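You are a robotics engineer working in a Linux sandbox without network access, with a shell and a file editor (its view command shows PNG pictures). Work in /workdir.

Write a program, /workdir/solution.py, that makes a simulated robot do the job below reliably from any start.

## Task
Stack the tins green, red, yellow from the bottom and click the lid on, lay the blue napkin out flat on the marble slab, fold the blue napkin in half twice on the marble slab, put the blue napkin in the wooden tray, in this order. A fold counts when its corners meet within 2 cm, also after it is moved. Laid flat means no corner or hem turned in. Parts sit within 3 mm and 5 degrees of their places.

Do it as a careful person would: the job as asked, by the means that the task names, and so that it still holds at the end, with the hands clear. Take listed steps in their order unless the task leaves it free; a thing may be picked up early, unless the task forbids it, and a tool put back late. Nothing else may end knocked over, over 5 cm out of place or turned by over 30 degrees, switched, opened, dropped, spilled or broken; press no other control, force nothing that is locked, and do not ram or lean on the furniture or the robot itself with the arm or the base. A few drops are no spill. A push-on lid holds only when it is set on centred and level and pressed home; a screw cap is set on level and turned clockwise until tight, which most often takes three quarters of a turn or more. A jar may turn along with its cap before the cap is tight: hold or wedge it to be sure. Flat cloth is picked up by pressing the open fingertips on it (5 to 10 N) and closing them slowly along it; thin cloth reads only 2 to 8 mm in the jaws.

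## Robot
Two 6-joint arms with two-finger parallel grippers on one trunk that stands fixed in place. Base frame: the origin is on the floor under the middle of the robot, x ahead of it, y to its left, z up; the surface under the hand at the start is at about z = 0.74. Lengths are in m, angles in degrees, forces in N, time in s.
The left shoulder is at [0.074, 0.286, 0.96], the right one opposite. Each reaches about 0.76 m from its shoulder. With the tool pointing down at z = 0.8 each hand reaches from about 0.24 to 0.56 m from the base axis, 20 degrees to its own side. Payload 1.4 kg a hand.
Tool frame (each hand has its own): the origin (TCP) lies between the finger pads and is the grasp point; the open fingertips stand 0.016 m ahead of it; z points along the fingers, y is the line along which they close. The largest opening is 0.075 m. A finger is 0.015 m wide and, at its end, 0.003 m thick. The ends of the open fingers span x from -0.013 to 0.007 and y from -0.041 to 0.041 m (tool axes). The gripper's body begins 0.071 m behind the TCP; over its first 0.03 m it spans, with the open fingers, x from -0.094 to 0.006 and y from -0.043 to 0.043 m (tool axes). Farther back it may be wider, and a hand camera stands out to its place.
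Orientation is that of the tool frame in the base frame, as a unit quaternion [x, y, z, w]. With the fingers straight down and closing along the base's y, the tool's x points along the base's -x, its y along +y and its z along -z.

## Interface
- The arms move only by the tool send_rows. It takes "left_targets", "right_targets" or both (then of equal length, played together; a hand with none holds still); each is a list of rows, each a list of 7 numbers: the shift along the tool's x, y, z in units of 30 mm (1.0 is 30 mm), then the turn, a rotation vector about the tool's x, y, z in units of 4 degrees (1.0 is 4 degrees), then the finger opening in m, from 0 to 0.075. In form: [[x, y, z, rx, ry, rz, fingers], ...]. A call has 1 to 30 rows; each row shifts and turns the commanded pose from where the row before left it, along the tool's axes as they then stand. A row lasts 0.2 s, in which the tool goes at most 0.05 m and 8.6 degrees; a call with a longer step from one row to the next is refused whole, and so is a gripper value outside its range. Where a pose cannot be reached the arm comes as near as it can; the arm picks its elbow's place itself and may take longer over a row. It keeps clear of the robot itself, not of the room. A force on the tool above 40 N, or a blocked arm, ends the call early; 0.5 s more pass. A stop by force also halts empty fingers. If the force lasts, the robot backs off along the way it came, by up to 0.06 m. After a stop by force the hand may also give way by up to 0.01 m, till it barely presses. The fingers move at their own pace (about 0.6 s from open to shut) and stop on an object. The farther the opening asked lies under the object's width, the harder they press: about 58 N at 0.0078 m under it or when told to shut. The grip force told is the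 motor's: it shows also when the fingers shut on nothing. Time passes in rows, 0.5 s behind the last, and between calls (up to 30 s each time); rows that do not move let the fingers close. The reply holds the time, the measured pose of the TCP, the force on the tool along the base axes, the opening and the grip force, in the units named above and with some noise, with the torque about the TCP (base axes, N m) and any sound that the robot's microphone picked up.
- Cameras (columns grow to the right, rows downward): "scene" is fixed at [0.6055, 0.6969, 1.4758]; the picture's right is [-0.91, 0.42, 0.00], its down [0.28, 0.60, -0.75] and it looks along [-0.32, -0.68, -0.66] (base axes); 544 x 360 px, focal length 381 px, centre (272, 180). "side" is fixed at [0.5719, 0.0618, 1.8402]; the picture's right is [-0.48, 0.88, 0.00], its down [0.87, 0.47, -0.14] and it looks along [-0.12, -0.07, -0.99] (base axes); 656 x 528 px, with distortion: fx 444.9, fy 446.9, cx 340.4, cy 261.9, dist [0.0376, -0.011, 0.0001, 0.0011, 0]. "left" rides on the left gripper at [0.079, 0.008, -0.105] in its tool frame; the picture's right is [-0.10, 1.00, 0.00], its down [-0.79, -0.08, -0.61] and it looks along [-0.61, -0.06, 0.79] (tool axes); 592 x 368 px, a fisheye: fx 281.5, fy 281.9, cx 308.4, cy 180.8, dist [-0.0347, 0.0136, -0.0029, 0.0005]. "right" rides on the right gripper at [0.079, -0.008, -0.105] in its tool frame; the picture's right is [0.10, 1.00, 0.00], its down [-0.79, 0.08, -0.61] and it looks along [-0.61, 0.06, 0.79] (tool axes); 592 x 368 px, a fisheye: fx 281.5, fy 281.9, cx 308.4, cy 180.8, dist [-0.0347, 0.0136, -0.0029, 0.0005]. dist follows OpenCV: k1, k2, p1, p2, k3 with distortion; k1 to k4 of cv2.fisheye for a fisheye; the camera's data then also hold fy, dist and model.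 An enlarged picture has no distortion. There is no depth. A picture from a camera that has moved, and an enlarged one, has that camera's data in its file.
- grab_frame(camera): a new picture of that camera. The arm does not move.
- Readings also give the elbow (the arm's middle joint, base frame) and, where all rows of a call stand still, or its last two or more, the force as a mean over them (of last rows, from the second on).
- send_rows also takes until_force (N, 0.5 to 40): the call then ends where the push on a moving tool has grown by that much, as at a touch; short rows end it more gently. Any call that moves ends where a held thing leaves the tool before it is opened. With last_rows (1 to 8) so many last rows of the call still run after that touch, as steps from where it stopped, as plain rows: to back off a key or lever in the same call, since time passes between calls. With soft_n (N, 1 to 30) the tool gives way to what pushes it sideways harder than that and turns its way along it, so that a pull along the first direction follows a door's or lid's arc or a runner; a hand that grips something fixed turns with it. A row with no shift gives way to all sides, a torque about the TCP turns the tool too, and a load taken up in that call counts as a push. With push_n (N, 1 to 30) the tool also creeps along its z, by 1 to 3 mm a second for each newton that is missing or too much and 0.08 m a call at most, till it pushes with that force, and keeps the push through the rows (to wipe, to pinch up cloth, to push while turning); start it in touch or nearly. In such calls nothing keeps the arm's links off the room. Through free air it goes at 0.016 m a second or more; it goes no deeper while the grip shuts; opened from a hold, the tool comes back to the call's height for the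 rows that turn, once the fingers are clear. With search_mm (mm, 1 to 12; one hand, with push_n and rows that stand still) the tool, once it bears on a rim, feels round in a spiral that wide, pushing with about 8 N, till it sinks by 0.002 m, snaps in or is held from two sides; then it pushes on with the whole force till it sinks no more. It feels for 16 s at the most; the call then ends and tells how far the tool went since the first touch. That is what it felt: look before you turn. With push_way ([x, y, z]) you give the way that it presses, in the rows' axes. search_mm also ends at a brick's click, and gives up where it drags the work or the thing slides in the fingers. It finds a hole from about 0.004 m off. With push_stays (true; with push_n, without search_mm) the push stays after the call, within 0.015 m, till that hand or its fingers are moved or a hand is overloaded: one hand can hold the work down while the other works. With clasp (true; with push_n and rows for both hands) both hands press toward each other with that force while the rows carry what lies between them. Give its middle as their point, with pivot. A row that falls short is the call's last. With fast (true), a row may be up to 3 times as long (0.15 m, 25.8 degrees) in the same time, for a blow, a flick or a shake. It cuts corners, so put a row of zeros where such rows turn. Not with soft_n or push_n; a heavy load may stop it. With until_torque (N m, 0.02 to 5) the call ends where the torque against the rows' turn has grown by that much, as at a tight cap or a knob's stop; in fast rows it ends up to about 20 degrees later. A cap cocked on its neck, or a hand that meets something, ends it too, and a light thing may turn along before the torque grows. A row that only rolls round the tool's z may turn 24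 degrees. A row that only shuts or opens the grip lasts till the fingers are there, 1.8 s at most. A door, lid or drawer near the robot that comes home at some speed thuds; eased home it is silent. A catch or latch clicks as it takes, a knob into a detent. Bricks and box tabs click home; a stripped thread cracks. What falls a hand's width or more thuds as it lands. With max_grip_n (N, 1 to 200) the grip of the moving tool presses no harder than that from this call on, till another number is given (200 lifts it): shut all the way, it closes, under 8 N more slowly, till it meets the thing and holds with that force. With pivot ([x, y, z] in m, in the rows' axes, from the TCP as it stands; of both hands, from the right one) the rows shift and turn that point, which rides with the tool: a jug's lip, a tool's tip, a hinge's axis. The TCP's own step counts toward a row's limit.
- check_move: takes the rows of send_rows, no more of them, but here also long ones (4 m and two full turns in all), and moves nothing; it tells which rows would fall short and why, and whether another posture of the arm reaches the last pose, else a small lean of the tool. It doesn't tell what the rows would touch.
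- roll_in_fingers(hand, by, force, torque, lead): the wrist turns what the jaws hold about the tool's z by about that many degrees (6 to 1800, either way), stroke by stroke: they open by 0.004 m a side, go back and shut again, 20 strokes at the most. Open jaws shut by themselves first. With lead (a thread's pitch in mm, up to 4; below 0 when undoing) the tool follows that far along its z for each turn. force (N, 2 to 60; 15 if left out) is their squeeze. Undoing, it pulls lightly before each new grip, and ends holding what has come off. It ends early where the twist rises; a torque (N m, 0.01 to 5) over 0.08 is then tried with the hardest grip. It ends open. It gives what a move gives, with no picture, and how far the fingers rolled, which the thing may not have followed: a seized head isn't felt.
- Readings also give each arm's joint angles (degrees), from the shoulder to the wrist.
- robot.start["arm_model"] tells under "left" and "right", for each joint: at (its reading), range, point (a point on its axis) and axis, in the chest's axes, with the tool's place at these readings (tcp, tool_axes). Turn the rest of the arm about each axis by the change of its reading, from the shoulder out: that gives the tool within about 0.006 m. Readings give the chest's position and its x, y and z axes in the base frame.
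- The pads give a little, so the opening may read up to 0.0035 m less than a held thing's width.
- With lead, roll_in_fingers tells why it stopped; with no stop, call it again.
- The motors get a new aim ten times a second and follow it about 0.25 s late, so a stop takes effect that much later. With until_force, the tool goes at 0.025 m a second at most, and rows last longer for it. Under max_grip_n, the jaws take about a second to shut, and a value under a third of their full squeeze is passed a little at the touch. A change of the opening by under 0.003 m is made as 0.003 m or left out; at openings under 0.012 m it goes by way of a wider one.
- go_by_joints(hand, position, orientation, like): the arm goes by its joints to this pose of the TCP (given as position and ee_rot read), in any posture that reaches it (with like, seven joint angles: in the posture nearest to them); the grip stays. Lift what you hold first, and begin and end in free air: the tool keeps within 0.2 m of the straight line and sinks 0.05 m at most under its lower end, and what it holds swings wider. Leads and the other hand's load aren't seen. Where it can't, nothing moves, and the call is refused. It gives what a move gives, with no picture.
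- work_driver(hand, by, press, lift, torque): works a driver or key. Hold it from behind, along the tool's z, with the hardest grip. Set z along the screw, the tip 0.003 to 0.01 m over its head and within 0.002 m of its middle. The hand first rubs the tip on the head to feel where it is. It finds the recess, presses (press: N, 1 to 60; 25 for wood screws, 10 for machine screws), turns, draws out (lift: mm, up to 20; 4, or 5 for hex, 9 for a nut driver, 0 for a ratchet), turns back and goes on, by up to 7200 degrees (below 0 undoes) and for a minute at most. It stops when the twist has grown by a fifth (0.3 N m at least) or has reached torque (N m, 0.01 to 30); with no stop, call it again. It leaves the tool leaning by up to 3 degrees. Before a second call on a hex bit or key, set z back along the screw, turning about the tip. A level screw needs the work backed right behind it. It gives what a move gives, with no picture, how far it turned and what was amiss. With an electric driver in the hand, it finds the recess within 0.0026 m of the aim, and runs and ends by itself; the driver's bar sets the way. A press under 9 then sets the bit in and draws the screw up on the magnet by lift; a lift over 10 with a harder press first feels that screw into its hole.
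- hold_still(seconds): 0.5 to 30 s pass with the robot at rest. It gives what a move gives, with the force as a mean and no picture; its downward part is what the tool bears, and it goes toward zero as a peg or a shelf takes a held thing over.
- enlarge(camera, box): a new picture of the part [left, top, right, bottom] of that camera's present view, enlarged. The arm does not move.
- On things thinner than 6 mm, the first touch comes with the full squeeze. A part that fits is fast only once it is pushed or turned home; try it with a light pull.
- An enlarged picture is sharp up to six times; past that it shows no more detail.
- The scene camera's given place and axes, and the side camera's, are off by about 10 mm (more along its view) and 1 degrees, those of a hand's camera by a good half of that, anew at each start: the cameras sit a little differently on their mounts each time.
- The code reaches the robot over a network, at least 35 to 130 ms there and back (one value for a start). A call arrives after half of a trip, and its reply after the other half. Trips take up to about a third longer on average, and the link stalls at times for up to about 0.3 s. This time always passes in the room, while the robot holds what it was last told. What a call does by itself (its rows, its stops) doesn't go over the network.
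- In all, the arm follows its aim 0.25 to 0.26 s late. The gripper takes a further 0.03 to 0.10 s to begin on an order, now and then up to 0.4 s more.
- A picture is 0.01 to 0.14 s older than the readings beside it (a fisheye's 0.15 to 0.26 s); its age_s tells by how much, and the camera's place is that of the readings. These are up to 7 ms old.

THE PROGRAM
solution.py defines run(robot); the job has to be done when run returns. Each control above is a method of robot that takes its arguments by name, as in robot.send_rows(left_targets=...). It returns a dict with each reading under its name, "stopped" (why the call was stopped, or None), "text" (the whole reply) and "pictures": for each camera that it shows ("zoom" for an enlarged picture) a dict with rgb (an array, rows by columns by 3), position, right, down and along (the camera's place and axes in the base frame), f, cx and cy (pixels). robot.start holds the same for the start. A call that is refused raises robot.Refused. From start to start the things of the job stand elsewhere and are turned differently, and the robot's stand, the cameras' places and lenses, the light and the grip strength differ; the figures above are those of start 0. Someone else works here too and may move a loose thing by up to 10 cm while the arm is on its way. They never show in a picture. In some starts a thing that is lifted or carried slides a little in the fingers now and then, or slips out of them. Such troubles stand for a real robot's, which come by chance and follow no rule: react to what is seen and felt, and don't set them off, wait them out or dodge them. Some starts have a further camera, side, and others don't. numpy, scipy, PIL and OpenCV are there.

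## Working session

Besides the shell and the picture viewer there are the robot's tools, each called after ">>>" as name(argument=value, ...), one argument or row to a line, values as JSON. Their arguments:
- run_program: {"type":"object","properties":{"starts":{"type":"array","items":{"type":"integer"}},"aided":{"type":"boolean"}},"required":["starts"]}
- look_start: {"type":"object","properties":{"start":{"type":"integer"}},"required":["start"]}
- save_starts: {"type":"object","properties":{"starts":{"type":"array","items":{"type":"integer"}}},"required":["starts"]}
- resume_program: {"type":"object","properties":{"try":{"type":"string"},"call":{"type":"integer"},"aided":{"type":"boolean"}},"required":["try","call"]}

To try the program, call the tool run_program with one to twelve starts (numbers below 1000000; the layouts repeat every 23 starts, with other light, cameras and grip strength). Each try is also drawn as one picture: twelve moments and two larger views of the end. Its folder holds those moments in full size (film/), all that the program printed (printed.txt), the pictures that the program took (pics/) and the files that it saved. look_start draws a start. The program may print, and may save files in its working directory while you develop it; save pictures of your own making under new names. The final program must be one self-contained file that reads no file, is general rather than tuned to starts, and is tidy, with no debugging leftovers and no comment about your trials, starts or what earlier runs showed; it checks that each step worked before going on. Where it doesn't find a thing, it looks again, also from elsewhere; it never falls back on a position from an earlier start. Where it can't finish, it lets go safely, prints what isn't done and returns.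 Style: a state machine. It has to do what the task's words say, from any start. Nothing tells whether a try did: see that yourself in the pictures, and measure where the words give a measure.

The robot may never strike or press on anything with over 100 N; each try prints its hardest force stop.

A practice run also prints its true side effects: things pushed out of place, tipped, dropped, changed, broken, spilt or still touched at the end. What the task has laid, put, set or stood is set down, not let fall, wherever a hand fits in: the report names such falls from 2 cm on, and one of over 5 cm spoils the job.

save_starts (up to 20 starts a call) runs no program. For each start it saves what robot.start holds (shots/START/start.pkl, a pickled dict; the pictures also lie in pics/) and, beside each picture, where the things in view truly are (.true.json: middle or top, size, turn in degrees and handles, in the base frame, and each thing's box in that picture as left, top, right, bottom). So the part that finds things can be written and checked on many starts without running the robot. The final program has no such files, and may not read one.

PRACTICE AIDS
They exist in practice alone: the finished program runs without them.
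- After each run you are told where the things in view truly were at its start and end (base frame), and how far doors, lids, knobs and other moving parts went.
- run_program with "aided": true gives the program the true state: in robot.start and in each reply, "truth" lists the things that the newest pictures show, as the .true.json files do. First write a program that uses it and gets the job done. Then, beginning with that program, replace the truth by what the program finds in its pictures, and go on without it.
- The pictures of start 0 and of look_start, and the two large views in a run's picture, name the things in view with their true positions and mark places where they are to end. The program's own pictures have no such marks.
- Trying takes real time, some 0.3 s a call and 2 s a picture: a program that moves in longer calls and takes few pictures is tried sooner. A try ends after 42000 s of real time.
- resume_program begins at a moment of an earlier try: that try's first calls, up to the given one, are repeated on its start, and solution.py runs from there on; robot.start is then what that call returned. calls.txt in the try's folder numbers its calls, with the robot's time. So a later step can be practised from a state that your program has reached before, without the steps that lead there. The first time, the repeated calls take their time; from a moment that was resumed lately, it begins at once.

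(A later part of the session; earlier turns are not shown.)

```bash
cd /workdir; cat src/f_job.py; cat exp/common.py; cat exp/k.py; cat dev/x.sh
```

```text
# ---------------------------------------------------------------- the job

class Job:
    """The state machine: each state is a method that returns the name of the next one."""

    def __init__(self, robot):
        self.rig = Rig(robot)
        self.tiffin = Tiffin(self.rig)
        self.napkin = Napkin(self.rig)
        self.state = "calibrate"
        self.folds, self.scrapes, self.leeway = 0, 0, 1.0
        self.visits = collections.Counter()

    def calibrate(self):
        self.rig.locate_slab()
        self.rig.calibrate()
        return "find_parts"

    def find_parts(self):
        if self.tiffin.next is None:
            return "find_napkin"
        self.tiffin.survey()
        return "move_part"

    def move_part(self):
        self.tiffin.move_next()
        return "move_part" if self.tiffin.next else "find_napkin"

    def find_napkin(self):
        self.napkin.search()
        return self.next_for_napkin()

    def next_for_napkin(self):
        """The state that follows from how the napkin lies; a fold only counts while the napkin keeps its shape."""
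        napkin = self.napkin
        if self.folds == 2 and napkin.is_quartered():
            napkin.locate_tray()
            return "done" if napkin.is_in_tray() else "put_away"
        if self.folds == 1 and napkin.is_halved():
            return "fold_twice" if napkin.misplacement(napkin.lane) < self.leeway else "centre"
        self.folds = 0
        if napkin.is_flat():
            return "fold_once" if napkin.misplacement(napkin.home) < self.leeway else "centre"
        if napkin.is_nearly_flat() and self.scrapes < 3:
            return "scrape"
        if napkin.shows_near_hem():
            return "lay_flat"
        return "draw_out" if self.rig.right.distance(napkin.cloth.outline).min() < 0.62 else "fetch"

    def fetch(self):
        self.napkin.fetch()
        return "find_napkin"

    def draw_out(self):
        self.napkin.draw_out()
        return "stretch"

    def stretch(self):
        self.napkin.stretch()
        return self.next_for_napkin()

    def lay_flat(self):
        self.scrapes, self.leeway = 0, 1.0
        self.napkin.lay_flat()
        return self.next_for_napkin()

    def scrape(self):
        self.scrapes += 1
        self.napkin.scrape()
        return self.next_for_napkin()

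    def centre(self):
        self.leeway += 0.4
        self.napkin.centre(self.napkin.lane if self.folds else self.napkin.home)
        return self.next_for_napkin()

    def fold_once(self):
        self.folds = 1 if self.napkin.fold_once() <= FOLD_TOLERANCE else 0
        return self.next_for_napkin()

    def fold_twice(self):
        self.folds = 2 if self.napkin.fold_twice() <= FOLD_TOLERANCE else 0
        return self.next_for_napkin()

    def put_away(self):
        self.napkin.put_away()
        return self.next_for_napkin()

    def make_safe(self):
        self.tiffin.put_back()
        self.napkin.put_down()

    def step(self):
        try:
            self.state = getattr(self, self.state)()
        except (Setback, self.rig.robot.Refused) as setback:
            self.note(setback)
            self.state = {"calibrate": "calibrate", "find_parts": "find_parts", "move_part": "find_parts"}.get(self.state, "find_napkin")
            with contextlib.suppress(Setback, self.rig.robot.Refused):
                self.make_safe()

    def note(self, setback):
        pass

    def run(self):
        while self.state != "done" and self.visits[self.state] < (12 if self.state in ("move_part", "change_grip") else 7):
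            self.visits[self.state] += 1
            self.step()


def run(robot):
    Job(robot).run()
mm=lambda x:(np.array(x)*1e3).round().astype(int).tolist()
PP=dict(adv=0.5,pre=1.5,depth=0.028,dip=2,pull=0.008,high=0.0,inset=0.025,widen=0.002)
def runno(): return int(os.getcwd().split('/runs/')[1][:3])
def truec(rig):
    sl=rig.slab; return sl.centre+(np.array(tru('blue napkin')['own_corners'])-SPY.truth['marble slab']['top'])@yawed(sl.yaw).T
def spread4(tag=''):
    if 'blue napkin' not in SPY.truth: return
    c=np.array(tru('blue napkin')['own_corners']); d=cdist(c,c)[np.triu_indices(4,1)]; log('SPREAD',tag,mm(d[d<0.15]),mm(c-[0,0,0.75]),'top',mm(tru('blue napkin')['top_z']-0.75))
MOMENTS={}
def moment(run,ck,call=None):
    for l in open(f'/workdir/runs/{run}/calls.txt'):
        if l.split()[0]==str(call or ck): MOMENTS[float(l.split()[1])]=(run,ck,call or ck)
def moment2(run,ck,run2,call):
    for l in open(f'/workdir/runs/{run2}/calls.txt'):
        if l.split()[0]==str(call): MOMENTS[float(l.split()[1])]=(run,ck,call)
def auto(f):
    global run
    def run(robot):
        k=min(MOMENTS,key=lambda k:abs(k-robot.start['time'])); job=quick(robot,*MOMENTS[k]); log('FROM',MOMENTS[k]); job.__dict__.setdefault('leeway',1.0)
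        try: f(job,job.rig,job.napkin)
        except Exception: log(traceback.format_exc())
        log('END')
_ra=ClothHands.lay_hem
def _ra2(h,ways,onward):
    rec('landed',h.rig); _ra(h,ways,onward); spread4('released')
ClothHands.lay_hem=_ra2
STOP=(); ONCE=True
def main(job):
    while job.state!='done' and job.visits[job.state]<30 and job.state not in STOP:
        s=job.state; job.visits[s]+=1; job.step()
        if s in('fold_once','fold_twice','put_away'):
            fixed('scene',job.napkin.cloth.centre,0.14 if s=='fold_once' else 0.1,s); spread4(s)
            if ONCE and (s=='put_away' and job.state!='find_napkin' or not job.folds and job.state!='find_napkin'): break
def onward(job,rig,n): job.state='find_napkin'; main(job)
def relc(rig,tag,ref=2):
    c=truec(rig); d=cdist(c,c).max(); log('REL',tag,mm(c-at_height(c[ref],rig.slab.centre[2])),'max3',mm(d),'max2',mm(cdist(c[:,:2],c[:,:2]).max()),'ref',mm(c[ref,:2]),'top',mm(tru('blue napkin')['top_z']-0.75))
_wrap(ClothHands,'smooth',lambda h,*a:(spread4('smoothed'),rec('smoothed',h.rig)))
_rel=ClothHands.release
def _rel2(h,arms): arms=list(arms); log('  release at',[round(a.opening*1e3,1) for a in arms]); _rel(h,arms)
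ClothHands.release=_rel2
def rec(tag,rig,**k):
    if 'blue napkin' in SPY.truth: pickle.dump(dict(tag=tag,n=SPY.n,true=truec(rig),top=tru('blue napkin')['top_z'],pp=dict(PP),tips={a.name:a.pose for a in rig.arms},jaws={a.name:a.opening for a in rig.arms},**k),open('rec.pkl','ab'))
_fold=Napkin.fold
def _fold2(n,bites,routes,layers):
    rec('before',n.rig,layers=layers,state=JOB[0].state,est=n.cloth.corners,bites={a.name:(b.edge,b.inward) for a,b in bites.items()},routes={a.name:r for a,r in routes.items()},sw=[s.tints for s in n.swatches])
    _fold(n,bites,routes,layers); rec('after',n.rig)
Napkin.fold=_fold2
_wrap(ClothHands,'pinch',lambda h,*a:rec('pinched',h.rig))
_wrap(Swatch,'find',lambda s,r,views,guess,legs,*a:rec('find',JOB[0].rig,guess=guess,legs=legs,tints=s.tints,found=r,est=JOB[0].napkin.cloth.corners))
_wrap(Napkin,'put_away',lambda n,r:n.find_corner(n.swatches[2],1))
moment('099_start15',295)
def f(job,rig,n):
    r=runno(); h=n.hands; c=n.cloth.corners; mid=c.mean(0); R,L=(c[0]+c[1])/2,(c[2]+c[3])/2; al=unit(L-R); ac=np.cross(al,UP)
    sides={rig.left:0.09*al,rig.right:-0.09*al}
    h.pinch({a:Bite.astride(mid+s,ac,0.042) for a,s in sides.items()}); relc(rig,'pinched'); fixed('scene',mid,0.17,'pinched')
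    h.carry({a:[a.tip+0.05*UP,mid+s+[0.06,0,0.15],mid+s+[0.15,0,0.16]] for a,s in sides.items()}); spread4('hang'); fixed('scene',mid+[0.15,0,0.08],0.15,'hang')
    way=drape(mid+[0.15,0,0.14],mid+[-0.1,0,0.02],1.1)
    h.carry({a:way+s for a,s in sides.items()},0,0.9); spread4('laid'); fixed('scene',mid,0.15,'laid')
    h.release(sides); spread4('released'); n.observe(mid,0.2); fixed('scene',mid,0.15,'released')
    job.folds=1; checkpoint(job)
    c=n.cloth.corners; mid=c.mean(0); al=unit(c[2]+c[3]-c[0]-c[1]); a=rig.left; rig.rest(rig.right)
    h.pinch({a:Bite.astride(mid,al,0.045)}); relc(rig,'pinched'); fixed('scene',mid,0.15,'pinched')
    h.carry({a:[a.tip+0.05*UP,mid+[0,-0.06,0.15],mid+[0,-0.15,0.16]]}); spread4('hang'); fixed('scene',mid+[0,-0.15,0.08],0.12,'hang')
    h.carry({a:drape(mid+[0,-0.15,0.14],mid+[0,0.1,0.02],1.1)},0,0.9); spread4('laid'); fixed('scene',mid,0.15,'laid')
    h.release([a]); spread4('released'); n.observe(mid,0.2); fixed('scene',mid,0.12,'released')
auto(f)
#!/bin/bash
cd /workdir; dev/mkexp.sh src/*.py dev/hooks.py dev/jobhooks.py dev/clothhooks.py "$@"
```

```bash
cd /workdir; cat src/c_rig.py
```

```text
# ---------------------------------------------------------------- the arms

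# Balls that wrap the hand: x, y, z from the shut fingertips, the share of the opening that adds to y, and the radius.
HAND_BALLS = np.array([[x, side * y, z, side / 2, radius]
                       for x, y, z, radius in [(-0.003, 0.001, -0.012, 0.012), (-0.014, 0.003, -0.042, 0.021),
                                               (-0.015, 0.008, -0.078, 0.025), (-0.07, 0.008, -0.078, 0.025)]
                       for side in (-1, 1)] + [[0.083, 0, -0.128, 0, 0.025], [-0.044, 0, -0.11, 0, 0.05]])
ARM_RADII = np.r_[HAND_BALLS[:, 4], 0.045, 0.045, 0.05, 0.045, 0.045, 0.055, 0.045, 0.045, 0.055]
NO_ARM = np.zeros((len(ARM_RADII), 3))
OPEN_FINGERTIPS = np.array([[0.0064, -0.039, -0.001], [0.0064, 0.039, -0.001]])
FINGER_SHAPE = np.array([[0.009, -0.002, 0.002], [0.009, 0.006, 0.002], [-0.008, -0.002, 0.002],
                         [-0.06, -0.002, -0.085], [0.004, -0.002, -0.085], [0.004, 0.03, -0.085]])
PALM_SHAPE = np.array(list(itertools.product((-0.094, 0.008), (-0.046, 0.046), (-0.08, -0.117))))


def arms_apart(balls, others):
    squares = np.sum(balls ** 2, -1)[..., None] + np.sum(others ** 2, -1)[..., None, :] - 2 * balls @ np.swapaxes(others, -1, -2)
    return (np.sqrt(np.abs(squares)) - ARM_RADII[:, None] - ARM_RADII).min((-1, -2))


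class Arm:
    """One arm: its readings, what it was last told, and how its true pose differs from the read one."""

    # Spreads of the calibrated errors: joint zeros, sag per N m, the camera's mount and the arm's.
    SPREAD = np.r_[np.radians([0.6, 0.6, 0.6, 3, 2.5, 3]), np.radians([0.01, 0.04, 0.04, 0.3, 0.3, 0.3]),
                   [0.008] * 3, np.radians([0.5] * 3), [0.004] * 3, np.radians([0.3, 1.0, 0.1])]
    SAG = np.radians([0, 0.14, 0, 0.35, 0.7, 0])
    PLAY = np.radians(0.12)

    def __init__(self, name, start):
        self.name = name
        chest = pose(np.array(start["chest axes"]).T, start["chest position"])
        self.chain = Chain(start["arm_model"][name], chest)
        self.lens = View(start["pictures"][name])
        self.mount = inverse(self.chain.tool) @ self.lens.frame
        self.errors = np.zeros(len(self.SPREAD))
        self.play = np.zeros(6)
        self.balance = np.ones(3, np.float32)
        self.read(start)
        self.aim = self.angles
        self.jaw = self.opening

    def read(self, reply):
        axes = Rotation.from_quat(reply[self.name + "_ee_rot"]).as_matrix()
        self.angles = self.chain.solve(pose(axes, reply[self.name + "_position"] + TIP_AHEAD * axes[:, 2]))[0]
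        self.opening = float(np.clip(reply[self.name + "_opening"], 0, JAW_OPEN))
        self.squeeze = reply[self.name + "_finger_force"]
        self.force = np.array(reply.get(self.name + "_mean force", reply[self.name + "_wrist_force"]))

    def _bend(self, angles, errors):
        """True minus read joint angles."""
        hand = self.chain.forward(angles) @ np.array([-0.04, 0, -0.12, 1])
        return errors[:6] + (self.SAG + errors[6:12]) * self.chain.torques(angles, hand[..., :3], -10 * UP)

    def _stand(self, errors):
        """How the whole arm is displaced; the readings are about right in the home posture."""
        home = self.chain.forward(self.chain.home + self._bend(self.chain.home, errors))
        return shifted(small_pose(errors[18:]), self.chain.tool[:3, 3]) @ pose(np.eye(3), -home[:3, 3])

    def true_pose(self, angles, errors=None, play=None):
        errors = self.errors if errors is None else errors
        bent = angles + self._bend(angles, errors) + (self.play if play is None else play)
        return self._stand(errors) @ self.chain.forward(bent)

    def camera_in_hand(self, errors=None):
        errors = self.errors if errors is None else errors
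        return self.mount @ small_pose(errors[12:18])

    def solve(self, target):
        """The joint readings at which the hand truly has a pose, and the degrees of room there."""
        angles, room = self.chain.solve(inverse(self._stand(self.errors)) @ target)
        angles = angles - self._bend(angles, self.errors) - self.play
        return angles, np.minimum(self.chain.solve(self.chain.forward(angles))[1], room + 2)

    @property
    def pose(self):
        return self.true_pose(self.angles)

    @property
    def tip(self):
        return self.pose[:3, 3]

    def shifted_aims(self, shifts):
        return self.solve(shifted(self.true_pose(self.aim), shifts))[0]

    def rows(self, track, openings):
        """The rows for send_rows that lead through a list of joint aims."""
        poses = self.chain.forward(track) @ pose(np.eye(3), -TIP_AHEAD * UP)
        steps = inverse(poses[:-1]) @ poses[1:]
        return np.c_[steps[:, :3, 3] / 0.03, np.degrees(rotvec_of(steps[:, :3, :3])) / 4, np.broadcast_to(openings, len(steps))]

    def outward(self, point):
        return bearing(point - self.chain.foot)

    def distance(self, point):
        return norm(level(point - self.chain.foot))

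    def balls(self, angles, opening=None):
        """The middles of balls with ARM_RADII that wrap the arm, from the fingertips to the shoulder."""
        points, axes = self.chain.joints(angles)
        shoulder, elbow, knuckle, wrist = np.moveaxis(points[..., 1:5, :], -2, 0)
        motor = wrist - 0.06 * self.chain.signs[4] * axes[..., 4, :]
        limbs = np.stack([motor, wrist, *np.linspace(knuckle, elbow, 4), *np.linspace(elbow, shoulder, 4)[1:]], -2)
        hand = HAND_BALLS[:, :3] + HAND_BALLS[:, 3:4] * [0, self.opening if opening is None else opening, 0]
        return np.concatenate([apply(self.true_pose(angles), hand), limbs], -2)


class Rig:
    """Both arms with their cameras, and what they have to keep clear of."""

    def __init__(self, robot):
        self.robot = robot
        self.arms = self.left, self.right = [Arm(name, robot.start) for name in HANDS]
        self.slab, self.tray = None, None
        self.posts = {"mast": (2 * UP, 0.04)}
        self.sounds = ""
        self.random = np.random.default_rng(0)

    def other(self, arm):
        return self.right if arm is self.left else self.left

    def nearer(self, point):
        return min(self.arms, key=lambda arm: arm.distance(point))

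    @property
    def table(self):
        return TABLE_HEIGHT if self.slab is None else self.slab.centre[2] - SLAB_THICKNESS

    def on_surface(self, points):
        heights = SLAB_THICKNESS * (self.slab.beyond(level(points)) < 0)
        if self.tray is not None:
            beyond = self.tray.beyond(level(points))
            heights = np.select([beyond < -TRAY_WALL, beyond < 0], [TRAY_FLOOR, TRAY_HEIGHT], heights)
        return at_height(points, self.table + heights)

    # ------------------------------------------------------------ keeping clear

    def clearance(self, arm, angles, opening=JAW_OPEN, ignore=(), other_balls=None):
        """The least distance of the arm from the table, the robot and the upright things in posts."""
        balls, other = arm.balls(angles, opening), self.other(arm)
        others = other.balls(other.angles) if other_balls is None else other_balls
        hand, both_radii = slice(len(HAND_BALLS)), ARM_RADII[:, None] + ARM_RADII
        past_trunk = np.where(LEFT, np.abs(balls), balls) - np.abs(arm.chain.foot) - [0.11, 0.12, -0.05]
        gaps = [(balls[..., 4:, 2] - ARM_RADII[4:]).min(-1) - self.table - TRAY_HEIGHT + 0.004,
                arms_apart(balls, others),
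                (norm(balls[..., hand, None, :] - balls[..., None, -3:, :]) - both_radii[hand, -3:]).min((-1, -2)) - 0.015,
                (norm(np.maximum(past_trunk, 0)) - ARM_RADII)[..., :-3].min(-1)]
        for name, (top, radius) in self.posts.items():
            if name not in ignore:
                beside, above = norm(level(balls - top)) - radius, balls[..., 2] - top[2]
                gaps.append((np.hypot(np.maximum(beside, 0), np.maximum(above, 0)) - ARM_RADII).min(-1))
        return np.min(gaps, axis=0)

    def strain(self, arm, targets, opening, ignore=(), other_balls=None):
        """A cost for poses: small in easy reach, infinite out of reach or too close to something."""
        angles, room = arm.solve(targets)
        clear = self.clearance(arm, angles, opening, ignore, other_balls)
        cost = np.maximum(12 - room, 0) / 12 + np.maximum(0.025 - clear, 0) / 0.025
        return np.where((room > 2) & (clear > 0.004), cost, np.inf)

    @staticmethod
    def cheapest_route(arm, options, costs, start):
        """Picks one pose from each row of options so that costs and joint travel are least; returns poses and cost."""
        totals, previous, choices = np.zeros(1), arm.solve(start)[0][None], []
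        for angles, cost in zip(arm.solve(options)[0], costs):
            ways = totals + 10 * cdist(angles, previous, "sqeuclidean")
            totals, previous = ways.min(1) + cost, angles
            choices.append(ways.argmin(1))
        picks = [totals.argmin()]
        for choice in choices[:0:-1]:
            picks.insert(0, choice[picks[0]])
        return options[np.arange(len(options)), picks], totals.min()

    # ------------------------------------------------------------ moving

    def note(self, reply):
        for arm in self.arms:
            arm.read(reply)
        self.sounds += " ".join(line for line in reply["text"].splitlines() if line.startswith("heard"))

    def wait(self, seconds=0.5):
        self.note(self.robot.hold_still(seconds=seconds))

    def send(self, tracks, jaws=None):
        """Plays one list of joint aims per arm, a row each; a step that is too long for a row is halved."""
        tracks = {arm: np.array([arm.aim, *track]) for arm, track in tracks.items()}
        rows = {arm: arm.rows(track, (jaws or {}).get(arm, arm.jaw)) for arm, track in tracks.items()}
        too_long = np.any([(norm(steps[:, :3]) > 1.63) | (norm(steps[:, 3:6]) > 2.1) for steps in rows.values()], axis=0)
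        if too_long.any():
            long = np.flatnonzero(too_long)
            return self.send({arm: np.insert(track[1:], long, (track[long] + track[long + 1]) / 2, 0) for arm, track in tracks.items()},
                             {arm: np.repeat(steps[:, 6], 1 + too_long) for arm, steps in rows.items()})
        for first in range(0, len(too_long), 30):
            reply = self.robot.send_rows(**{arm.name + "_targets": rows[arm][first:first + 30].tolist() for arm in rows})
            self.note(reply)
            for arm, track in tracks.items():
                arm.aim, arm.jaw = track[:first + 31][-1], rows[arm][:first + 30][-1, 6]
            if reply["stopped"] or "out of reach" in reply["text"]:
                for arm in tracks:
                    arm.aim = arm.angles
                raise Setback(f"the arm was stopped: {reply['stopped'] or 'out of reach'}")

    def swing(self, goals, pace=0.045):
        """Moves arms straight in joint space."""
        count = 1
        while True:
            tracks = {arm: np.linspace(arm.aim, goal, count + 1) for arm, goal in goals.items()}
            steps = [gap(arm.chain.forward(track[:-1]), arm.chain.forward(track[1:])) for arm, track in tracks.items()]
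            excess = max(max(way.max() / pace, angle.max() / 8) for way, angle in steps)
            if excess <= 1:
                return self.send({arm: track[1:] for arm, track in tracks.items()})
            count = int(np.ceil(count * excess))

    def follow(self, routes, pace=0.03):
        """Moves hands together along straight lines through lists of poses; pace is in metres a row."""
        routes = {arm: np.array([arm.true_pose(arm.aim), *route]) for arm, route in routes.items()}
        needs = [np.maximum(way / pace, angle / 7) for way, angle in (gap(r[:-1], r[1:]) for r in routes.values())]
        counts = np.maximum(np.ceil(np.max(needs, axis=0)), 1).astype(int)
        tracks = {}
        for arm, route in routes.items():
            poses = np.concatenate([blend(a, b, np.arange(1, n + 1) / n) for a, b, n in zip(route, route[1:], counts)])
            angles, room = arm.solve(poses)
            if room.min() < -12:
                raise Setback(f"the {arm.name} arm cannot follow its way")
            tracks[arm] = np.clip(angles, *arm.chain.limits.T)
        self.send(tracks)

    def go(self, arm, target, pace=0.03):
        self.follow({arm: [target]}, pace)

    def travel(self, arm, target, opening=JAW_OPEN):
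        """Takes an empty hand to a pose, by a detour if something is in the way."""
        goal, widest = arm.solve(target)[0], max(opening, arm.opening)
        arm.jaw = opening
        need = min(0.025, self.clearance(arm, np.array([arm.angles, goal]), widest).min() - 0.003)
        if self.clearance(arm, np.linspace(arm.angles, goal, 25), widest).min() < need:
            middle = (arm.angles + goal) / 2
            vias = middle + self.random.normal(size=(200, 6)) * np.linspace(0.1, 0.6, 200)[:, None]
            vias, room = arm.chain.solve(arm.chain.forward(vias))
            vias = vias[room > 3]
            ways = np.concatenate([np.linspace(arm.angles, vias, 14), np.linspace(vias, goal, 14)])
            clear = self.clearance(arm, ways, widest).min(0)
            if clear.max() < min(need, 0.003):
                raise Setback(f"no free way for the {arm.name} arm")
            self.swing({arm: vias[np.argmax(np.minimum(clear, need) - 0.002 * norm(vias - middle))]})
        self.swing({arm: goal})

    def settle(self, targets, within=0.001, tries=8):
        """Nudges the aims until the joints' friction and sag no longer keep the hands off their poses."""
        for _ in range(tries):
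            aims = {}
            for arm, target in targets.items():
                way, angle = gap(arm.pose, target)
                if way > within or angle > 1.0:
                    aims[arm] = arm.aim + np.clip(arm.solve(target)[0] - arm.angles, -0.03, 0.03)
            if not aims:
                break
            self.swing(aims)

    def press(self, forces, rows=2, air=0.0):
        """Goes through a gap of air, then shifts the aims so that the soft joints add these forces at the fingertips."""
        tracks = {}
        for arm, force in forces.items():
            touch = arm.shifted_aims(air * unit(force))
            tracks[arm] = np.linspace(touch, touch + arm.chain.torques(arm.angles, arm.tip, force) / JOINT_STIFFNESS, rows + 1)
        self.send(tracks)

    def set_jaws(self, openings):
        self.send({arm: [arm.aim] for arm in openings}, openings)

    def rest_pose(self, arm):
        side = np.sign(arm.chain.foot[1])
        return hand_pose(at_height(arm.chain.foot + 0.27 * heading(0.7 * side), 1.03), 0.7 * side, 0.4)

    def rest(self, arm):
        if gap(arm.pose, self.rest_pose(arm))[0] > 0.03:
            self.travel(arm, self.rest_pose(arm))

    # ------------------------------------------------------------ looking

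    def sight(self, arm, poses, points):
        """Which points the camera would see, past its open fingers and the other arm, from hand poses."""
        cameras = poses @ arm.camera_in_hand()
        local = apply(inverse(cameras), points)
        across, down = np.moveaxis(local[..., :2] / np.maximum(local[..., 2:], 1e-3), -1, 0)
        past_fingers = (down < -0.16 + 0.7 * np.clip(np.abs(across) - 0.35, 0, 0.6)) | ((np.abs(across) < 0.18) & (down < 0.2))
        other = self.other(arm)
        eyes = cameras[..., None, :3, 3]
        balls = other.balls(other.angles) - eyes
        rays = unit(points - eyes)
        along = np.maximum(rays @ np.swapaxes(balls, -1, -2), 0)
        past_arm = (norm(balls)[..., None, :] ** 2 - along ** 2 > ARM_RADII ** 2)[..., 2:].all(-1)
        return past_fingers & past_arm & (np.abs(across) < 1.0) & (down > -1.05)

    def lookouts(self, arm, middle, heights, count=6000):
        """Reachable, clear hand poses around a point, and their joint angles."""
        random = self.random.uniform
        swing = arm.outward(middle) + random(-0.7, 0.7, count)
        tips = at_height(arm.chain.foot + random(0.15, 0.62, (count, 1)) * heading(swing), self.table + random(*heights, count))
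        poses = hand_pose(tips, swing + random(-1.8, 1.8, count), random(0, 0.9, count), swing + random(-1.2, 1.2, count))
        poses = poses[(arm.chain.solve(poses)[1] > 7) & (tips[:, 0] > 0.24) & (np.abs(swing) < 1.2)]
        angles = arm.solve(poses)[0]
        clear = self.clearance(arm, angles) > 0.03
        return poses[clear], angles[clear]

    def go_look(self, arm, points, steepness=1.0, away_from=None):
        """Takes an open hand to where its camera sees the points at about that sine of slope, and returns the view."""
        poses, angles = self.lookouts(arm, points.mean(0), (0.14, 0.45))
        eyes = (poses @ arm.camera_in_hand())[:, :3, 3]
        score = (4 * self.sight(arm, poses, points).mean(1) - 2 * np.abs(unit(eyes[:, None] - points)[..., 2] - steepness).mean(1)
                 - 0.05 * np.abs(angles - arm.angles).max(1))
        if away_from is not None:
            score += 3 * np.minimum(norm(eyes - away_from), 0.2)
        best = np.argsort(-score)[:30]
        direct = self.clearance(arm, np.linspace(arm.angles, angles[best], 12)[2:]).min(0) > 0.025
        for choice in best[np.argsort(-score[best] - 0.3 * direct)][::10]:
            with contextlib.suppress(Setback):
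                self.travel(arm, poses[choice])
                return self.look(arm, points)
        raise Setback(f"the {arm.name} arm cannot get to where it would see")

    def snapshot(self, arm, points):
        """An enlarged picture from a hand's camera that takes in the points, with the robot masked out."""
        self.wait()
        lens = arm.lens
        lens.frame = arm.pose @ arm.camera_in_hand()
        pixels = np.clip(lens.project(points), [60, 0], lens.size - [60, 0])
        low = np.minimum(pixels.min(0), lens.size - 100)
        box = np.r_[low, np.maximum(pixels.max(0), low + [100, 40])]
        view = View(self.robot.enlarge(camera=arm.name, box=[int(v) for v in box])["pictures"]["zoom"], arm.balance)
        view.frame = lens.frame
        view.cover(apply(arm.pose, PALM_SHAPE))
        for side in (-1, 1):
            view.cover(apply(arm.pose, (FINGER_SHAPE + [0, arm.opening / 2, 0]) * [1, side, 1]))
        other = self.other(arm)
        for middle, radius in zip(other.balls(other.angles), ARM_RADII):
            view.cover(middle + ring(0, radius) @ turn_onto(UP, middle - view.eye).T)
        return view

    def register(self, arm, view, spread, doubts):
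        """Corrects a view's pose, and the arm's play with it, by the slab's edges; returns those edges."""
        def camera(play):
            return arm.true_pose(arm.angles, play=play) @ arm.camera_in_hand()

        for doubt in doubts:
            edges = slab_edges(view, self.slab, doubt)
            arm.play = least_squares(lambda play: np.r_[edge_misfit(camera(play), edges, self.slab), play / spread],
                                     np.zeros(6), loss="soft_l1", x_scale=0.01).x
            view.frame = camera(arm.play)
        return edges

    def look(self, arm, points):
        arm.play = np.zeros(6)
        view = self.snapshot(arm, points)
        self.register(arm, view, Arm.PLAY, [0.02])
        return view

    # ------------------------------------------------------------ calibrating

    def locate_slab(self):
        """Finds the slab roughly, from the hands' present places or else from others."""
        for swing in (None, 0.0, -0.6, 0.6):
            if swing is not None:
                self.swing({arm: arm.solve(hand_pose(at_height(arm.chain.foot + 0.27 * heading(swing), 1.0), swing, 0.25))[0]
                            for arm in self.arms})
            cameras = HANDS + ("scene",)
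            views = [View(self.robot.grab_frame(camera=name)["pictures"][name]) for name in cameras]
            score, slab = max((find_slab(view) for view in views), key=lambda found: found[0])
            if score > 0.45:
                self.slab = slab
                return
        raise Setback("the marble slab is not in sight")

    def measure_fingertips(self, arm):
        """Holds the open fingers in front of the slab and returns the rays to their tips."""
        poses, angles = self.lookouts(arm, self.slab.centre, (0.12, 0.2))
        eyes = (poses @ arm.camera_in_hand())[:, None, :3, 3]
        rays = unit(apply(poses, OPEN_FINGERTIPS) - eyes)
        behind = eyes + rays * (self.slab.centre[2] - eyes[..., 2:]) / np.minimum(rays[..., 2:], -0.01)
        order = np.argsort(self.slab.beyond(behind).max(1) + 0.02 * np.abs(angles - arm.angles).max(1))
        for choice in order[:40:10]:
            self.travel(arm, poses[choice])
            tips = apply(arm.pose, OPEN_FINGERTIPS)
            view = self.snapshot(arm, apply(arm.pose, ring(0, 0.058)))
            rays = find_fingertips(view, view.project(tips))
            if rays is not None:
                return rays
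        raise Setback(f"the {arm.name} fingertips cannot be made out")

    def sight_slab(self, arm, count=10):
        """Views the slab from postures that differ much; returns joint angles, view and edge rays for each."""
        outline = self.slab.outline(8)
        poses, angles = self.lookouts(arm, self.slab.centre, (0.12, 0.35))
        seen = self.sight(arm, poses, outline).mean(1)
        good = seen >= min(0.6, np.percentile(seen, 90))
        poses, angles, chosen = poses[good], angles[good], [seen[good].argmax()]
        weights = np.array([2, 2, 1.5, 2, 2, 0.7])
        while len(chosen) < count:
            chosen.append(norm((angles[:, None] - angles[chosen]) * weights).min(1).argmax())
        sightings = []
        while chosen:
            nearest = min(chosen, key=lambda i: np.abs(angles[i] - arm.angles).max())
            chosen.remove(nearest)
            self.travel(arm, poses[nearest])
            view = self.snapshot(arm, Square(self.slab.centre, self.slab.yaw, SLAB_SIDE + 0.08).outline(4))
            edges = self.register(arm, view, 0.06, [0.13, 0.05, 0.012])
            arm.play = np.zeros(6)
            if len(set(edges[:, 0])) >= 3:
                sightings.append((arm.angles, view, edges))
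        if len(sightings) < 6:
            raise Setback(f"the {arm.name} camera saw too little of the slab")
        return list(zip(*sightings))

    def calibrate(self):
        """Fits both arms' errors and the slab's place to views of the slab and of the fingertips."""
        angles, views, edges, tips = {}, {}, {}, {}
        for arm in self.arms:
            self.rest(self.other(arm))
            angles[arm], views[arm], edges[arm] = self.sight_slab(arm)
            tips[arm] = self.measure_fingertips(arm)
        spread = np.r_[0.05, 0.05, 0.003, 0.1, Arm.SPREAD, Arm.SPREAD]

        def unpack(values):
            values = values * spread
            slab = Square(self.slab.centre + values[:3], self.slab.yaw + values[3], SLAB_SIDE)
            return slab, dict(zip(self.arms, values[4:].reshape(2, -1)))

        def cameras(arm, errors):
            return arm.true_pose(np.array(angles[arm]), errors[arm]) @ arm.camera_in_hand(errors[arm])

        def misfit(values):
            slab, errors = unpack(values)
            parts = [values]
            for arm in self.arms:
                rays = unit(apply(inverse(arm.camera_in_hand(errors[arm])), OPEN_FINGERTIPS))
                parts.append((rays - tips[arm]).ravel() / 0.002)
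                parts += [edge_misfit(camera, seen, slab) / 2 for camera, seen in zip(cameras(arm, errors), edges[arm])]
            return np.concatenate(parts)

        values = np.zeros(len(spread))
        for doubt in (0.015, 0.006, 0.004):
            values = least_squares(misfit, values, loss="soft_l1", max_nfev=25, ftol=1e-4).x
            slab, errors = unpack(values)
            for arm in self.arms:
                for view, camera in zip(views[arm], cameras(arm, errors)):
                    view.frame = camera
                edges[arm] = [slab_edges(view, slab, doubt) for view in views[arm]]
        if np.median(np.abs(misfit(values))) > 0.7 or min(sum(map(len, edges[arm])) for arm in self.arms) < 500:
            raise Setback("the views of the slab do not agree")
        self.slab = slab
        for arm in self.arms:
            arm.errors = errors[arm]
            arm.balance = arm.balance * white_balance(views[arm], slab)
```

```bash
cd /workdir; cat src/b3_napkin.py; cat dev/hooks.py dev/jobhooks.py dev/clothhooks.py
```

```text
# ---------------------------------------------------------------- seeing the napkin and the tray

def looks_like_tray(rgb):
    red, green, blue = np.moveaxis(rgb, -1, 0)
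    return (green - blue < 0.49 * (red - blue)) & (red > 1.25 * blue) & (green > 0.42 * red) & (red > 40)


def find_tray(view, around):
    """The tray's place near a point, on that level, and how well a reddish square fits there."""
    plan = Plan(around, 0.3, 0.002)
    rgb = view.sample(plan.points)
    napkin = morph(blueness(rgb) > 0.16, cv2.MORPH_CLOSE, 8)
    votes = np.where(looks_like_tray(rgb) | napkin, 1.0 - 0.3 * napkin, -1.0 * (looks_like_wood(rgb) | looks_like_marble(rgb)))
    return best_square(plan, votes * view.shows(plan.points), TRAY_SIDE)


def blueness(rgb):
    return np.log((rgb[..., 2] + 12) / (rgb[..., 0] + 12))


def morph(mask, operation, radius):
    kernel = cv2.getStructuringElement(cv2.MORPH_ELLIPSE, (2 * radius + 1, 2 * radius + 1))
    return cv2.morphologyEx(mask.astype(np.uint8), operation, kernel) > 0


def weave_of(blue, mask):
    """The local direction of the check, as complex numbers with four times its bearing."""
    down, across = np.gradient(cv2.GaussianBlur(blue.astype(np.float32), (0, 0), 2))
    weights = np.hypot(down, across) * morph(mask, cv2.MORPH_ERODE, 4)
    angles = 4 * np.arctan2(down, across)
    real, imaginary, total = (cv2.GaussianBlur(weights * part, (0, 0), 14) for part in (np.cos(angles), np.sin(angles), 1))
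    return (real + 1j * imaginary) / (total + 1e-4)


def fit_line(points, start, end, doubt=0.02):
    """Shifts the ends of a stretch sideways, by about doubt at most, onto the line that most of the points follow."""
    along = unit(level(end - start))
    across = np.cross(UP, along)
    shares = (points - start) @ along / norm(level(end - start))
    shifts = consensus(np.c_[1 - shares, shares], (points - start) @ across, np.ones(len(points)), np.full(2, doubt), 0.003)
    return np.array([start, end]) + shifts[:, None] * across


def legs_of(corners):
    """For each corner of a four-sided figure, the directions of its sides: lengthwise, then across."""
    return unit(corners[[[1, 3], [0, 2], [3, 1], [2, 0]]] - corners[:, None])


class Cloth:
    """The napkin's silhouette on a plan with millimetre cells, pieced together from views."""

    def __init__(self, plan, views):
        self.plan, self.views = plan, views
        shown, blue, stripes = np.zeros((3, *plan.points.shape[:2]), bool)
        for view in views:
            rgb, fresh = view.sample(plan.points), view.shows(plan.points) & ~shown
            tint = cv2.GaussianBlur(blueness(rgb), (0, 0), 1)
            blue |= morph(fresh & (tint > 0.16) & (rgb[..., 2] > rgb[..., 0] + 14), cv2.MORPH_OPEN, 1)
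            stripes |= fresh & (tint > -0.115) & (rgb[..., 0] < view.glare)
            shown |= fresh
        stripes = morph(stripes & morph(blue, cv2.MORPH_DILATE, 9), cv2.MORPH_OPEN, 2)
        labels, _ = ndimage.label(ndimage.binary_fill_holes(morph(blue | stripes, cv2.MORPH_CLOSE, 9)))
        self.mask = mask = (labels > 0) & (labels == np.bincount(labels.ravel(), blue.ravel()).argmax())
        self.share = mask.sum() * (plan.cell / NAPKIN_SIDE) ** 2
        if self.share < 0.03:
            raise Setback("the napkin is not in sight")
        self.centre = plan.points[mask].mean(0)
        self.hidden = plan.points[morph(mask, cv2.MORPH_DILATE, 12) & ~shown][::40]
        columns, rows = cv2.findContours(mask.astype(np.uint8), cv2.RETR_EXTERNAL, cv2.CHAIN_APPROX_NONE)[0][0][::3, 0].T
        border, weave = plan.points[rows, columns], weave_of(blue, mask)[rows, columns]
        inward = unit(np.cross(np.roll(border, -6, 0) - np.roll(border, 6, 0), UP))
        behind, ahead = (unit(level(np.roll(border, steps, 0) - border)) for steps in (12, -12))
        hemness, *leg_fits = (np.real(weave * np.exp(-4j * bearing(way))) for way in (inward, behind, ahead))
        cornerness = np.maximum(np.min(leg_fits, axis=0), 0) * np.cross(behind, ahead)[:, 2]
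        in_view = morph(shown, cv2.MORPH_ERODE, 6)[rows, columns]
        if in_view.sum() < 20:
            raise Setback("the napkin's edge is not in sight")
        self.outline, self.inward, self.hemness, self.cornerness = (part[in_view] for part in (border, inward, hemness, cornerness))

    def near_hem(self):
        """The right and left end of the longest straight hem that faces the robot."""
        facing = (self.inward[:, 0] > 0.6) & (self.hemness > 0.2)
        if facing.sum() >= 20:
            points = self.outline[facing]
            start, end = fit_line(points, *(np.median(points, 0) + [[0, -0.15, 0], [0, 0.15, 0]]), 0.08)
            along = unit(end - start)
            places, offsets = np.array([along, np.cross(along, UP)]) @ (self.outline - start).T
            hem = places[facing & (np.abs(offsets) < 0.012) & (np.abs(self.inward @ along) < 0.4)]
            if len(hem) >= 20:
                places = places[(np.abs(offsets) < 0.015) & (places > hem.min() - 0.025) & (places < hem.max() + 0.025)]
                return start + np.array([[places.min()], [places.max()]]) * along
        return np.array([self.centre, self.centre])

    def corners(self):
        """The corners of the best four-sided figure: near right, far right, far left, near left."""
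        box = self.plan.place(cv2.boxPoints(cv2.minAreaRect(self.plan.cells(self.outline).astype(np.float32))))
        box = at_height(box[np.argsort(bearing(box - box.mean(0)))], self.centre[2])
        lines = []
        for start, end in zip(box, np.roll(box, -1, 0)):
            inward = np.cross(UP, unit(end - start))
            points = self.outline[(self.inward @ inward > 0.8) & ((self.outline - start) @ inward < 0.05)]
            lines.append(np.cross(*at_height(fit_line(points, start, end), 1.0)))
        crossings = np.cross(np.roll(lines, 1, 0), lines)
        crossings = at_height(crossings / crossings[:, 2:], self.centre[2])
        return np.array([self.sharpen(*corner) for corner in zip(crossings, legs_of(crossings))])

    def sharpen(self, corner, legs):
        """Moves a corner to where the stretches of the outline next to it would meet."""
        for _ in range(2):
            places = ((self.outline - corner) @ np.linalg.pinv(legs)).T
            beside = (np.abs(places) < 0.015) & (np.abs(places[::-1] - 0.025) < 0.011)
            corner = corner + (np.array([np.median(np.r_[off[near], 0]) for off, near in zip(places, beside)]) + 0.0007) @ legs
        return corner

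    def gaps(self, points):
        """How far points lie from the outline."""
        return cdist(points[:, :2], self.outline[:, :2]).min(1)


class Swatch:
    """The look of the napkin at one of its corners, by which that corner is found again."""

    def __init__(self, views, corner, legs):
        self.tints = self.sample(views, corner, legs, -15, 48)

    @staticmethod
    def sample(views, corner, legs, first, last):
        """The tints on a millimetre grid along a corner's legs."""
        points = corner + np.dstack(np.meshgrid(*[np.arange(first, last) / 1000] * 2)) @ legs
        tints = np.select([view.shows(points) for view in views], [blueness(view.sample(points)) for view in views])
        return cv2.GaussianBlur(np.clip(tints, -0.18, 0.3).astype(np.float32), (0, 0), 1.5)

    def find(self, views, guess, legs, reach, margin):
        """The corner's place within reach (mm) of a guess, and how well it fits; margin (mm) is the bare ground round it."""
        area = self.sample(views, guess, legs, -margin - reach, 48 + reach)
        fits = cv2.matchTemplate(area, self.tints[15 - margin:, 15 - margin:], cv2.TM_CCOEFF_NORMED)
        _, fit, _, cell = cv2.minMaxLoc(fits)
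        return guess + (np.array(cell) - reach) / 1000 @ legs, fit


# ================================================================ DEV HOOKS
import pickle, time, os, traceback, copy
np.set_printoptions(precision=4, suppress=True, linewidth=180)
_lf = open('log.txt', 'a') if '/runs/' in os.getcwd() else None
class Spy:
    def __init__(s, robot, n=0):
        s._r=robot; s.n=n; s.start=robot.start; s.Refused=robot.Refused; s.truth={}; s.t=robot.start.get('time',0); s.see(robot.start); s.t0=time.time(); print(time.strftime('%H:%M:%S'),file=_lf)
    def see(s,r):
        for t in r.get('truth') or []: s.truth[t['name']]=t
        s.t=r.get('time',s.t); s.last=r
    def __getattr__(s, name):
        f=getattr(s._r,name)
        def call(**k):
            s.n+=1; r=f(**k); s.see(r)
            extra=[l for l in r['text'].splitlines() if not l.startswith(('time','left_','right_','chest','taken')) and 'f, cx' not in l and 'joints allow' not in l]
            if extra or r['stopped']: log('  REPLY',name,r['stopped'],extra,r.get('left_joint angles'),r.get('right_joint angles'))
            return r
        return call
SPY=None; SHOTS=[]
def log(*a): print(f'[{SPY.n} {SPY.t:.0f}s {time.time()-SPY.t0:.0f}r]' if SPY else '',*a,file=_lf,flush=True)
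def keep(view,tag='',**k):
    v=copy.copy(view); v.rgb=view.rgb.clip(0,255).astype(np.uint8)
    os.makedirs('v',exist_ok=True); pickle.dump(dict(view=v.__dict__,tag=tag,n=SPY.n,truth=copy.deepcopy(SPY.truth),**k),open(f'v/{SPY.n:04d}.pkl','wb'))
def _wrap(cls,name,after):
    f=getattr(cls,name)
    def g(self,*a,**k):
        r=f(self,*a,**k); after(self,r,*a,**k); return r
    setattr(cls,name,g)
_keep=lambda rig,v,arm,*a,**k: keep(v,arm.name,hand=arm.pose,opening=arm.opening,slab=rig.slab.__dict__)
_wrap(Rig,'snapshot',_keep); _wrap(Rig,'look',_keep)
_FIX={}
def fixed(cam,c,r,tag=''):
    if cam not in _FIX: _FIX[cam]=View(SPY.grab_frame(camera=cam)['pictures'][cam])
    v=_FIX[cam]; px=v.project(np.array(c)+r*np.r_[np.eye(3),-np.eye(3)])
    box=np.clip(np.r_[px.min(0),px.max(0)],0,np.r_[v.size,v.size]).round().astype(int).tolist()
    try: keep(View(SPY.enlarge(camera=cam,box=box)['pictures']['zoom']),cam+' '+str(tag))
    except SPY.Refused as e: log('refused',e)
def tru(n): return [t for k,t in SPY.truth.items() if n in k][0]
def rel(a,b):
    try: return ((np.array(tru(a)['centre'])-tru(b)['centre'])*1e3).round(1),tru(a)['tilt']
    except Exception: return ''
def _cg(t,v): h=t.held; log('  grip',t.load,(t.grip[:3,3]*1e3).round(1),'tilt',np.degrees(h[:2,2]).round(1),'open',t.carrier.opening)
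_wrap(Tiffin,'check_grip',_cg)
_wrap(Tiffin,'plan',lambda t,r,n:log('PLAN',n,r[0].name,r[2]))
_wrap(Tiffin,'aim_at_stack',lambda t,r:log('  aimed',rel(t.load,t.stack[-1]),((t.held[:3,3]-t.places[t.stack[-1]])*1e3).round(1)))
_wrap(Tiffin,'refind',lambda t,r,a,n:log('  refind',n,r[:3,3],np.degrees(r[:2,2]).round(1)))
Job.note=lambda j,e:log('SETBACK',j.state,repr(e),[f.name for f in traceback.extract_tb(e.__traceback__) if f.name!='g'][1:])
def checkpoint(job):
    r=job.rig.robot; job.rig.robot=None; os.makedirs('ck',exist_ok=True)
    class P(pickle.Pickler):
        def persistent_id(s,o): return o.__name__ if isinstance(o,type) and globals().get(o.__name__) is o and o.__module__==Job.__module__ else None
    with open(f'ck/{SPY.n:04d}.pkl','wb') as f: P(f).dump((job,SPY.truth))
    job.rig.robot=r
def restore(robot,run,n):
    global SPY
    class U(pickle.Unpickler):
        def persistent_load(s,name): return globals()[name]
    job,truth=U(open(f'/workdir/runs/{run}/ck/{n:04d}.pkl','rb')).load()
    SPY=job.rig.robot=Spy(robot,n); SPY.truth={**truth,**SPY.truth}
    return job
_wrap(Job,'step',lambda j,r:(log('STATE ->',j.state),checkpoint(j)))
RESUME=None
def main(job): job.run()
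def run(robot):
    global SPY
    if RESUME: job=restore(robot,*RESUME)
    else: SPY=Spy(robot); job=Job(SPY)
    try: main(job)
    except Exception: log(traceback.format_exc())
    log('END')
def quick(robot,run,n,base=0):
    job=restore(robot,run,n); SPY.n=base
    job.__dict__.setdefault('scrapes',0); job.rig.__dict__.setdefault('tray',getattr(job.napkin,'tray',None)); job.folds=job.folds or 0; job.napkin.hands.misses=0; JOB[0]=job
    for a in job.rig.arms: a.read(robot.start); a.aim=a.angles; a.jaw=a.opening if a.opening>0.008 else 0.0
    return job
def nap(tag=''):
    t=tru('blue napkin'); c=np.array(t['own_corners']); log('NAP',tag,(c*1e3).round().astype(int).tolist(),'open',t['lies_open'],'top',t['top_z'],'jaws',[round(SPY.last[h+'_opening']*1e3,1) for h in HANDS if h+'_opening' in SPY.last]); return c
def desc(p): return f"yaw {np.degrees(bearing(-(turn_onto(p[:3, 2], -UP) @ p[:3, 0]))):.0f} z {p[:3,2].round(2)}"
def close_up(rig,arm,r=0.06): rig.snapshot(arm,ring(arm.tip,r))
def script(f,*ck):
    global run
    def run(robot):
        job=quick(robot,*ck)
        try: f(job,job.rig,ClothHands(job.rig))
        except Exception: log(traceback.format_exc())
        log('END')
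LASTN={}
def _ci(c,r,plan,views): LASTN['views']=list(views)
_wrap(Cloth,'__init__',_ci)
def _dump():
    os.makedirs('n',exist_ok=True); pickle.dump(LASTN['d'],open(f"n/{LASTN['d']['n']:04d}.pkl",'wb'))
def _obs(n,r,centre,*a):
    c=n.cloth; im=np.zeros(c.plan.points.shape,np.uint8)
    for v in LASTN['views'][::-1]:
        s=v.shows(c.plan.points); im[s]=v.sample(c.plan.points).clip(0,255)[s]
    t=SPY.truth.get('blue napkin'); sl=n.rig.slab; tc=None
    if t: tc=sl.centre+(np.array(t['own_corners'])-SPY.truth['marble slab']['top'])@yawed(sl.yaw).T
    who=[f.name for f in traceback.extract_stack() if f.name not in('g','_obs')][-1]
    LASTN['d']=dict(n=SPY.n,who=who,im=cv2.imencode('.png',im)[1],centre=c.plan.points.mean((0,1)),c=c.centre,outline=c.outline,hem=c.near_hem(),true=tc,open=t and t['lies_open'],bites=[],slab=sl.__dict__); _dump()
    log('  seen',who,len(LASTN['views']),'share',round(c.share,2),'hem',norm(np.diff(c.near_hem(),axis=0)).round(3),'open',t and t['lies_open'])
_wrap(Napkin,'observe',_obs)
_pinch=ClothHands.pinch
def _pn(h,bites,*a):
    if 'd' in LASTN: LASTN['d']['bites']+=[(b.edge,b.inward) for b in bites.values()]; _dump()
    try: _pinch(h,bites,*a)
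    finally: log('  drawn',[(a.name,round(a.opening*1e3,1),mm(a.tip-b.middle),desc(a.pose)) for a,b in bites.items()])
ClothHands.pinch=_pn
FILM=False
_follow=Rig.follow
def _fo(rig,routes,pace=0.03):
    r=np.array(list(routes.values())[0])
    if FILM and traceback.extract_stack()[-2].name=='carry' and r[:,2,3].max()>1.0:
        j=r[:,2,3].argmax()+1; _follow(rig,{a:q[:j] for a,q in routes.items()},pace)
        fixed('scene',np.mean([a.tip for a in routes],0)-0.16*UP,0.21,'hang'); routes={a:q[j:] for a,q in routes.items()}
    _follow(rig,routes,pace)
Rig.follow=_fo
Cloth.__getstate__=lambda c:{**c.__dict__,'views':[]}
Plan.__getstate__=lambda p:{**p.__dict__,'points':p.points.astype(np.float32)}
def _shape(j,r,*a):
    c=j.napkin.cloth
    try:
        co=c.corners; sides=np.roll(co,-1,0)-co; m=lambda x:(np.array(x)*1e3).round().astype(int).tolist()
        s=['sides',m(norm(sides)),'cg',m(c.gaps(co)),'eg',m(c.gaps((co+np.linspace(0.1,.9,12)[:,None,None]*sides).reshape(-1,3)).max())]
        if 'blue napkin' in SPY.truth: tc=np.array(tru('blue napkin')['own_corners']); s+=['true',m(norm(np.roll(tc,-1,0)-tc)),m(norm(tc[:2]-tc[2:])),tru('blue napkin')['lies_open']]
        log('  SHAPE',j.state,'->',r,*s)
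        if j.folds and 'blue napkin' in SPY.truth: nap()
    except Exception as e: log('  SHAPE',e)
_wrap(Job,'next_for_napkin',_shape)
def _sw(s,r,views,guess,legs,reach,margin):
    e=''
    if 'blue napkin' in SPY.truth: c=truec(JOB[0].rig); d=c-r[0]; e=mm(d[norm(d)<0.06])
    log('  swatch','top' if not margin else 'low','shift',mm(r[0]-guess)[:2],'fit',round(r[1],2),'true-found',e)
_wrap(Swatch,'find',_sw)
JOB=[None]
_step=Job.step
def _st(j): JOB[0]=j; _step(j)
Job.step=_st
LIMIT=2400
def _lim(j,r):
    if time.time()-SPY.t0>LIMIT and not j.folds: raise TimeoutError('dev limit')
_wrap(Job,'step',_lim)
```

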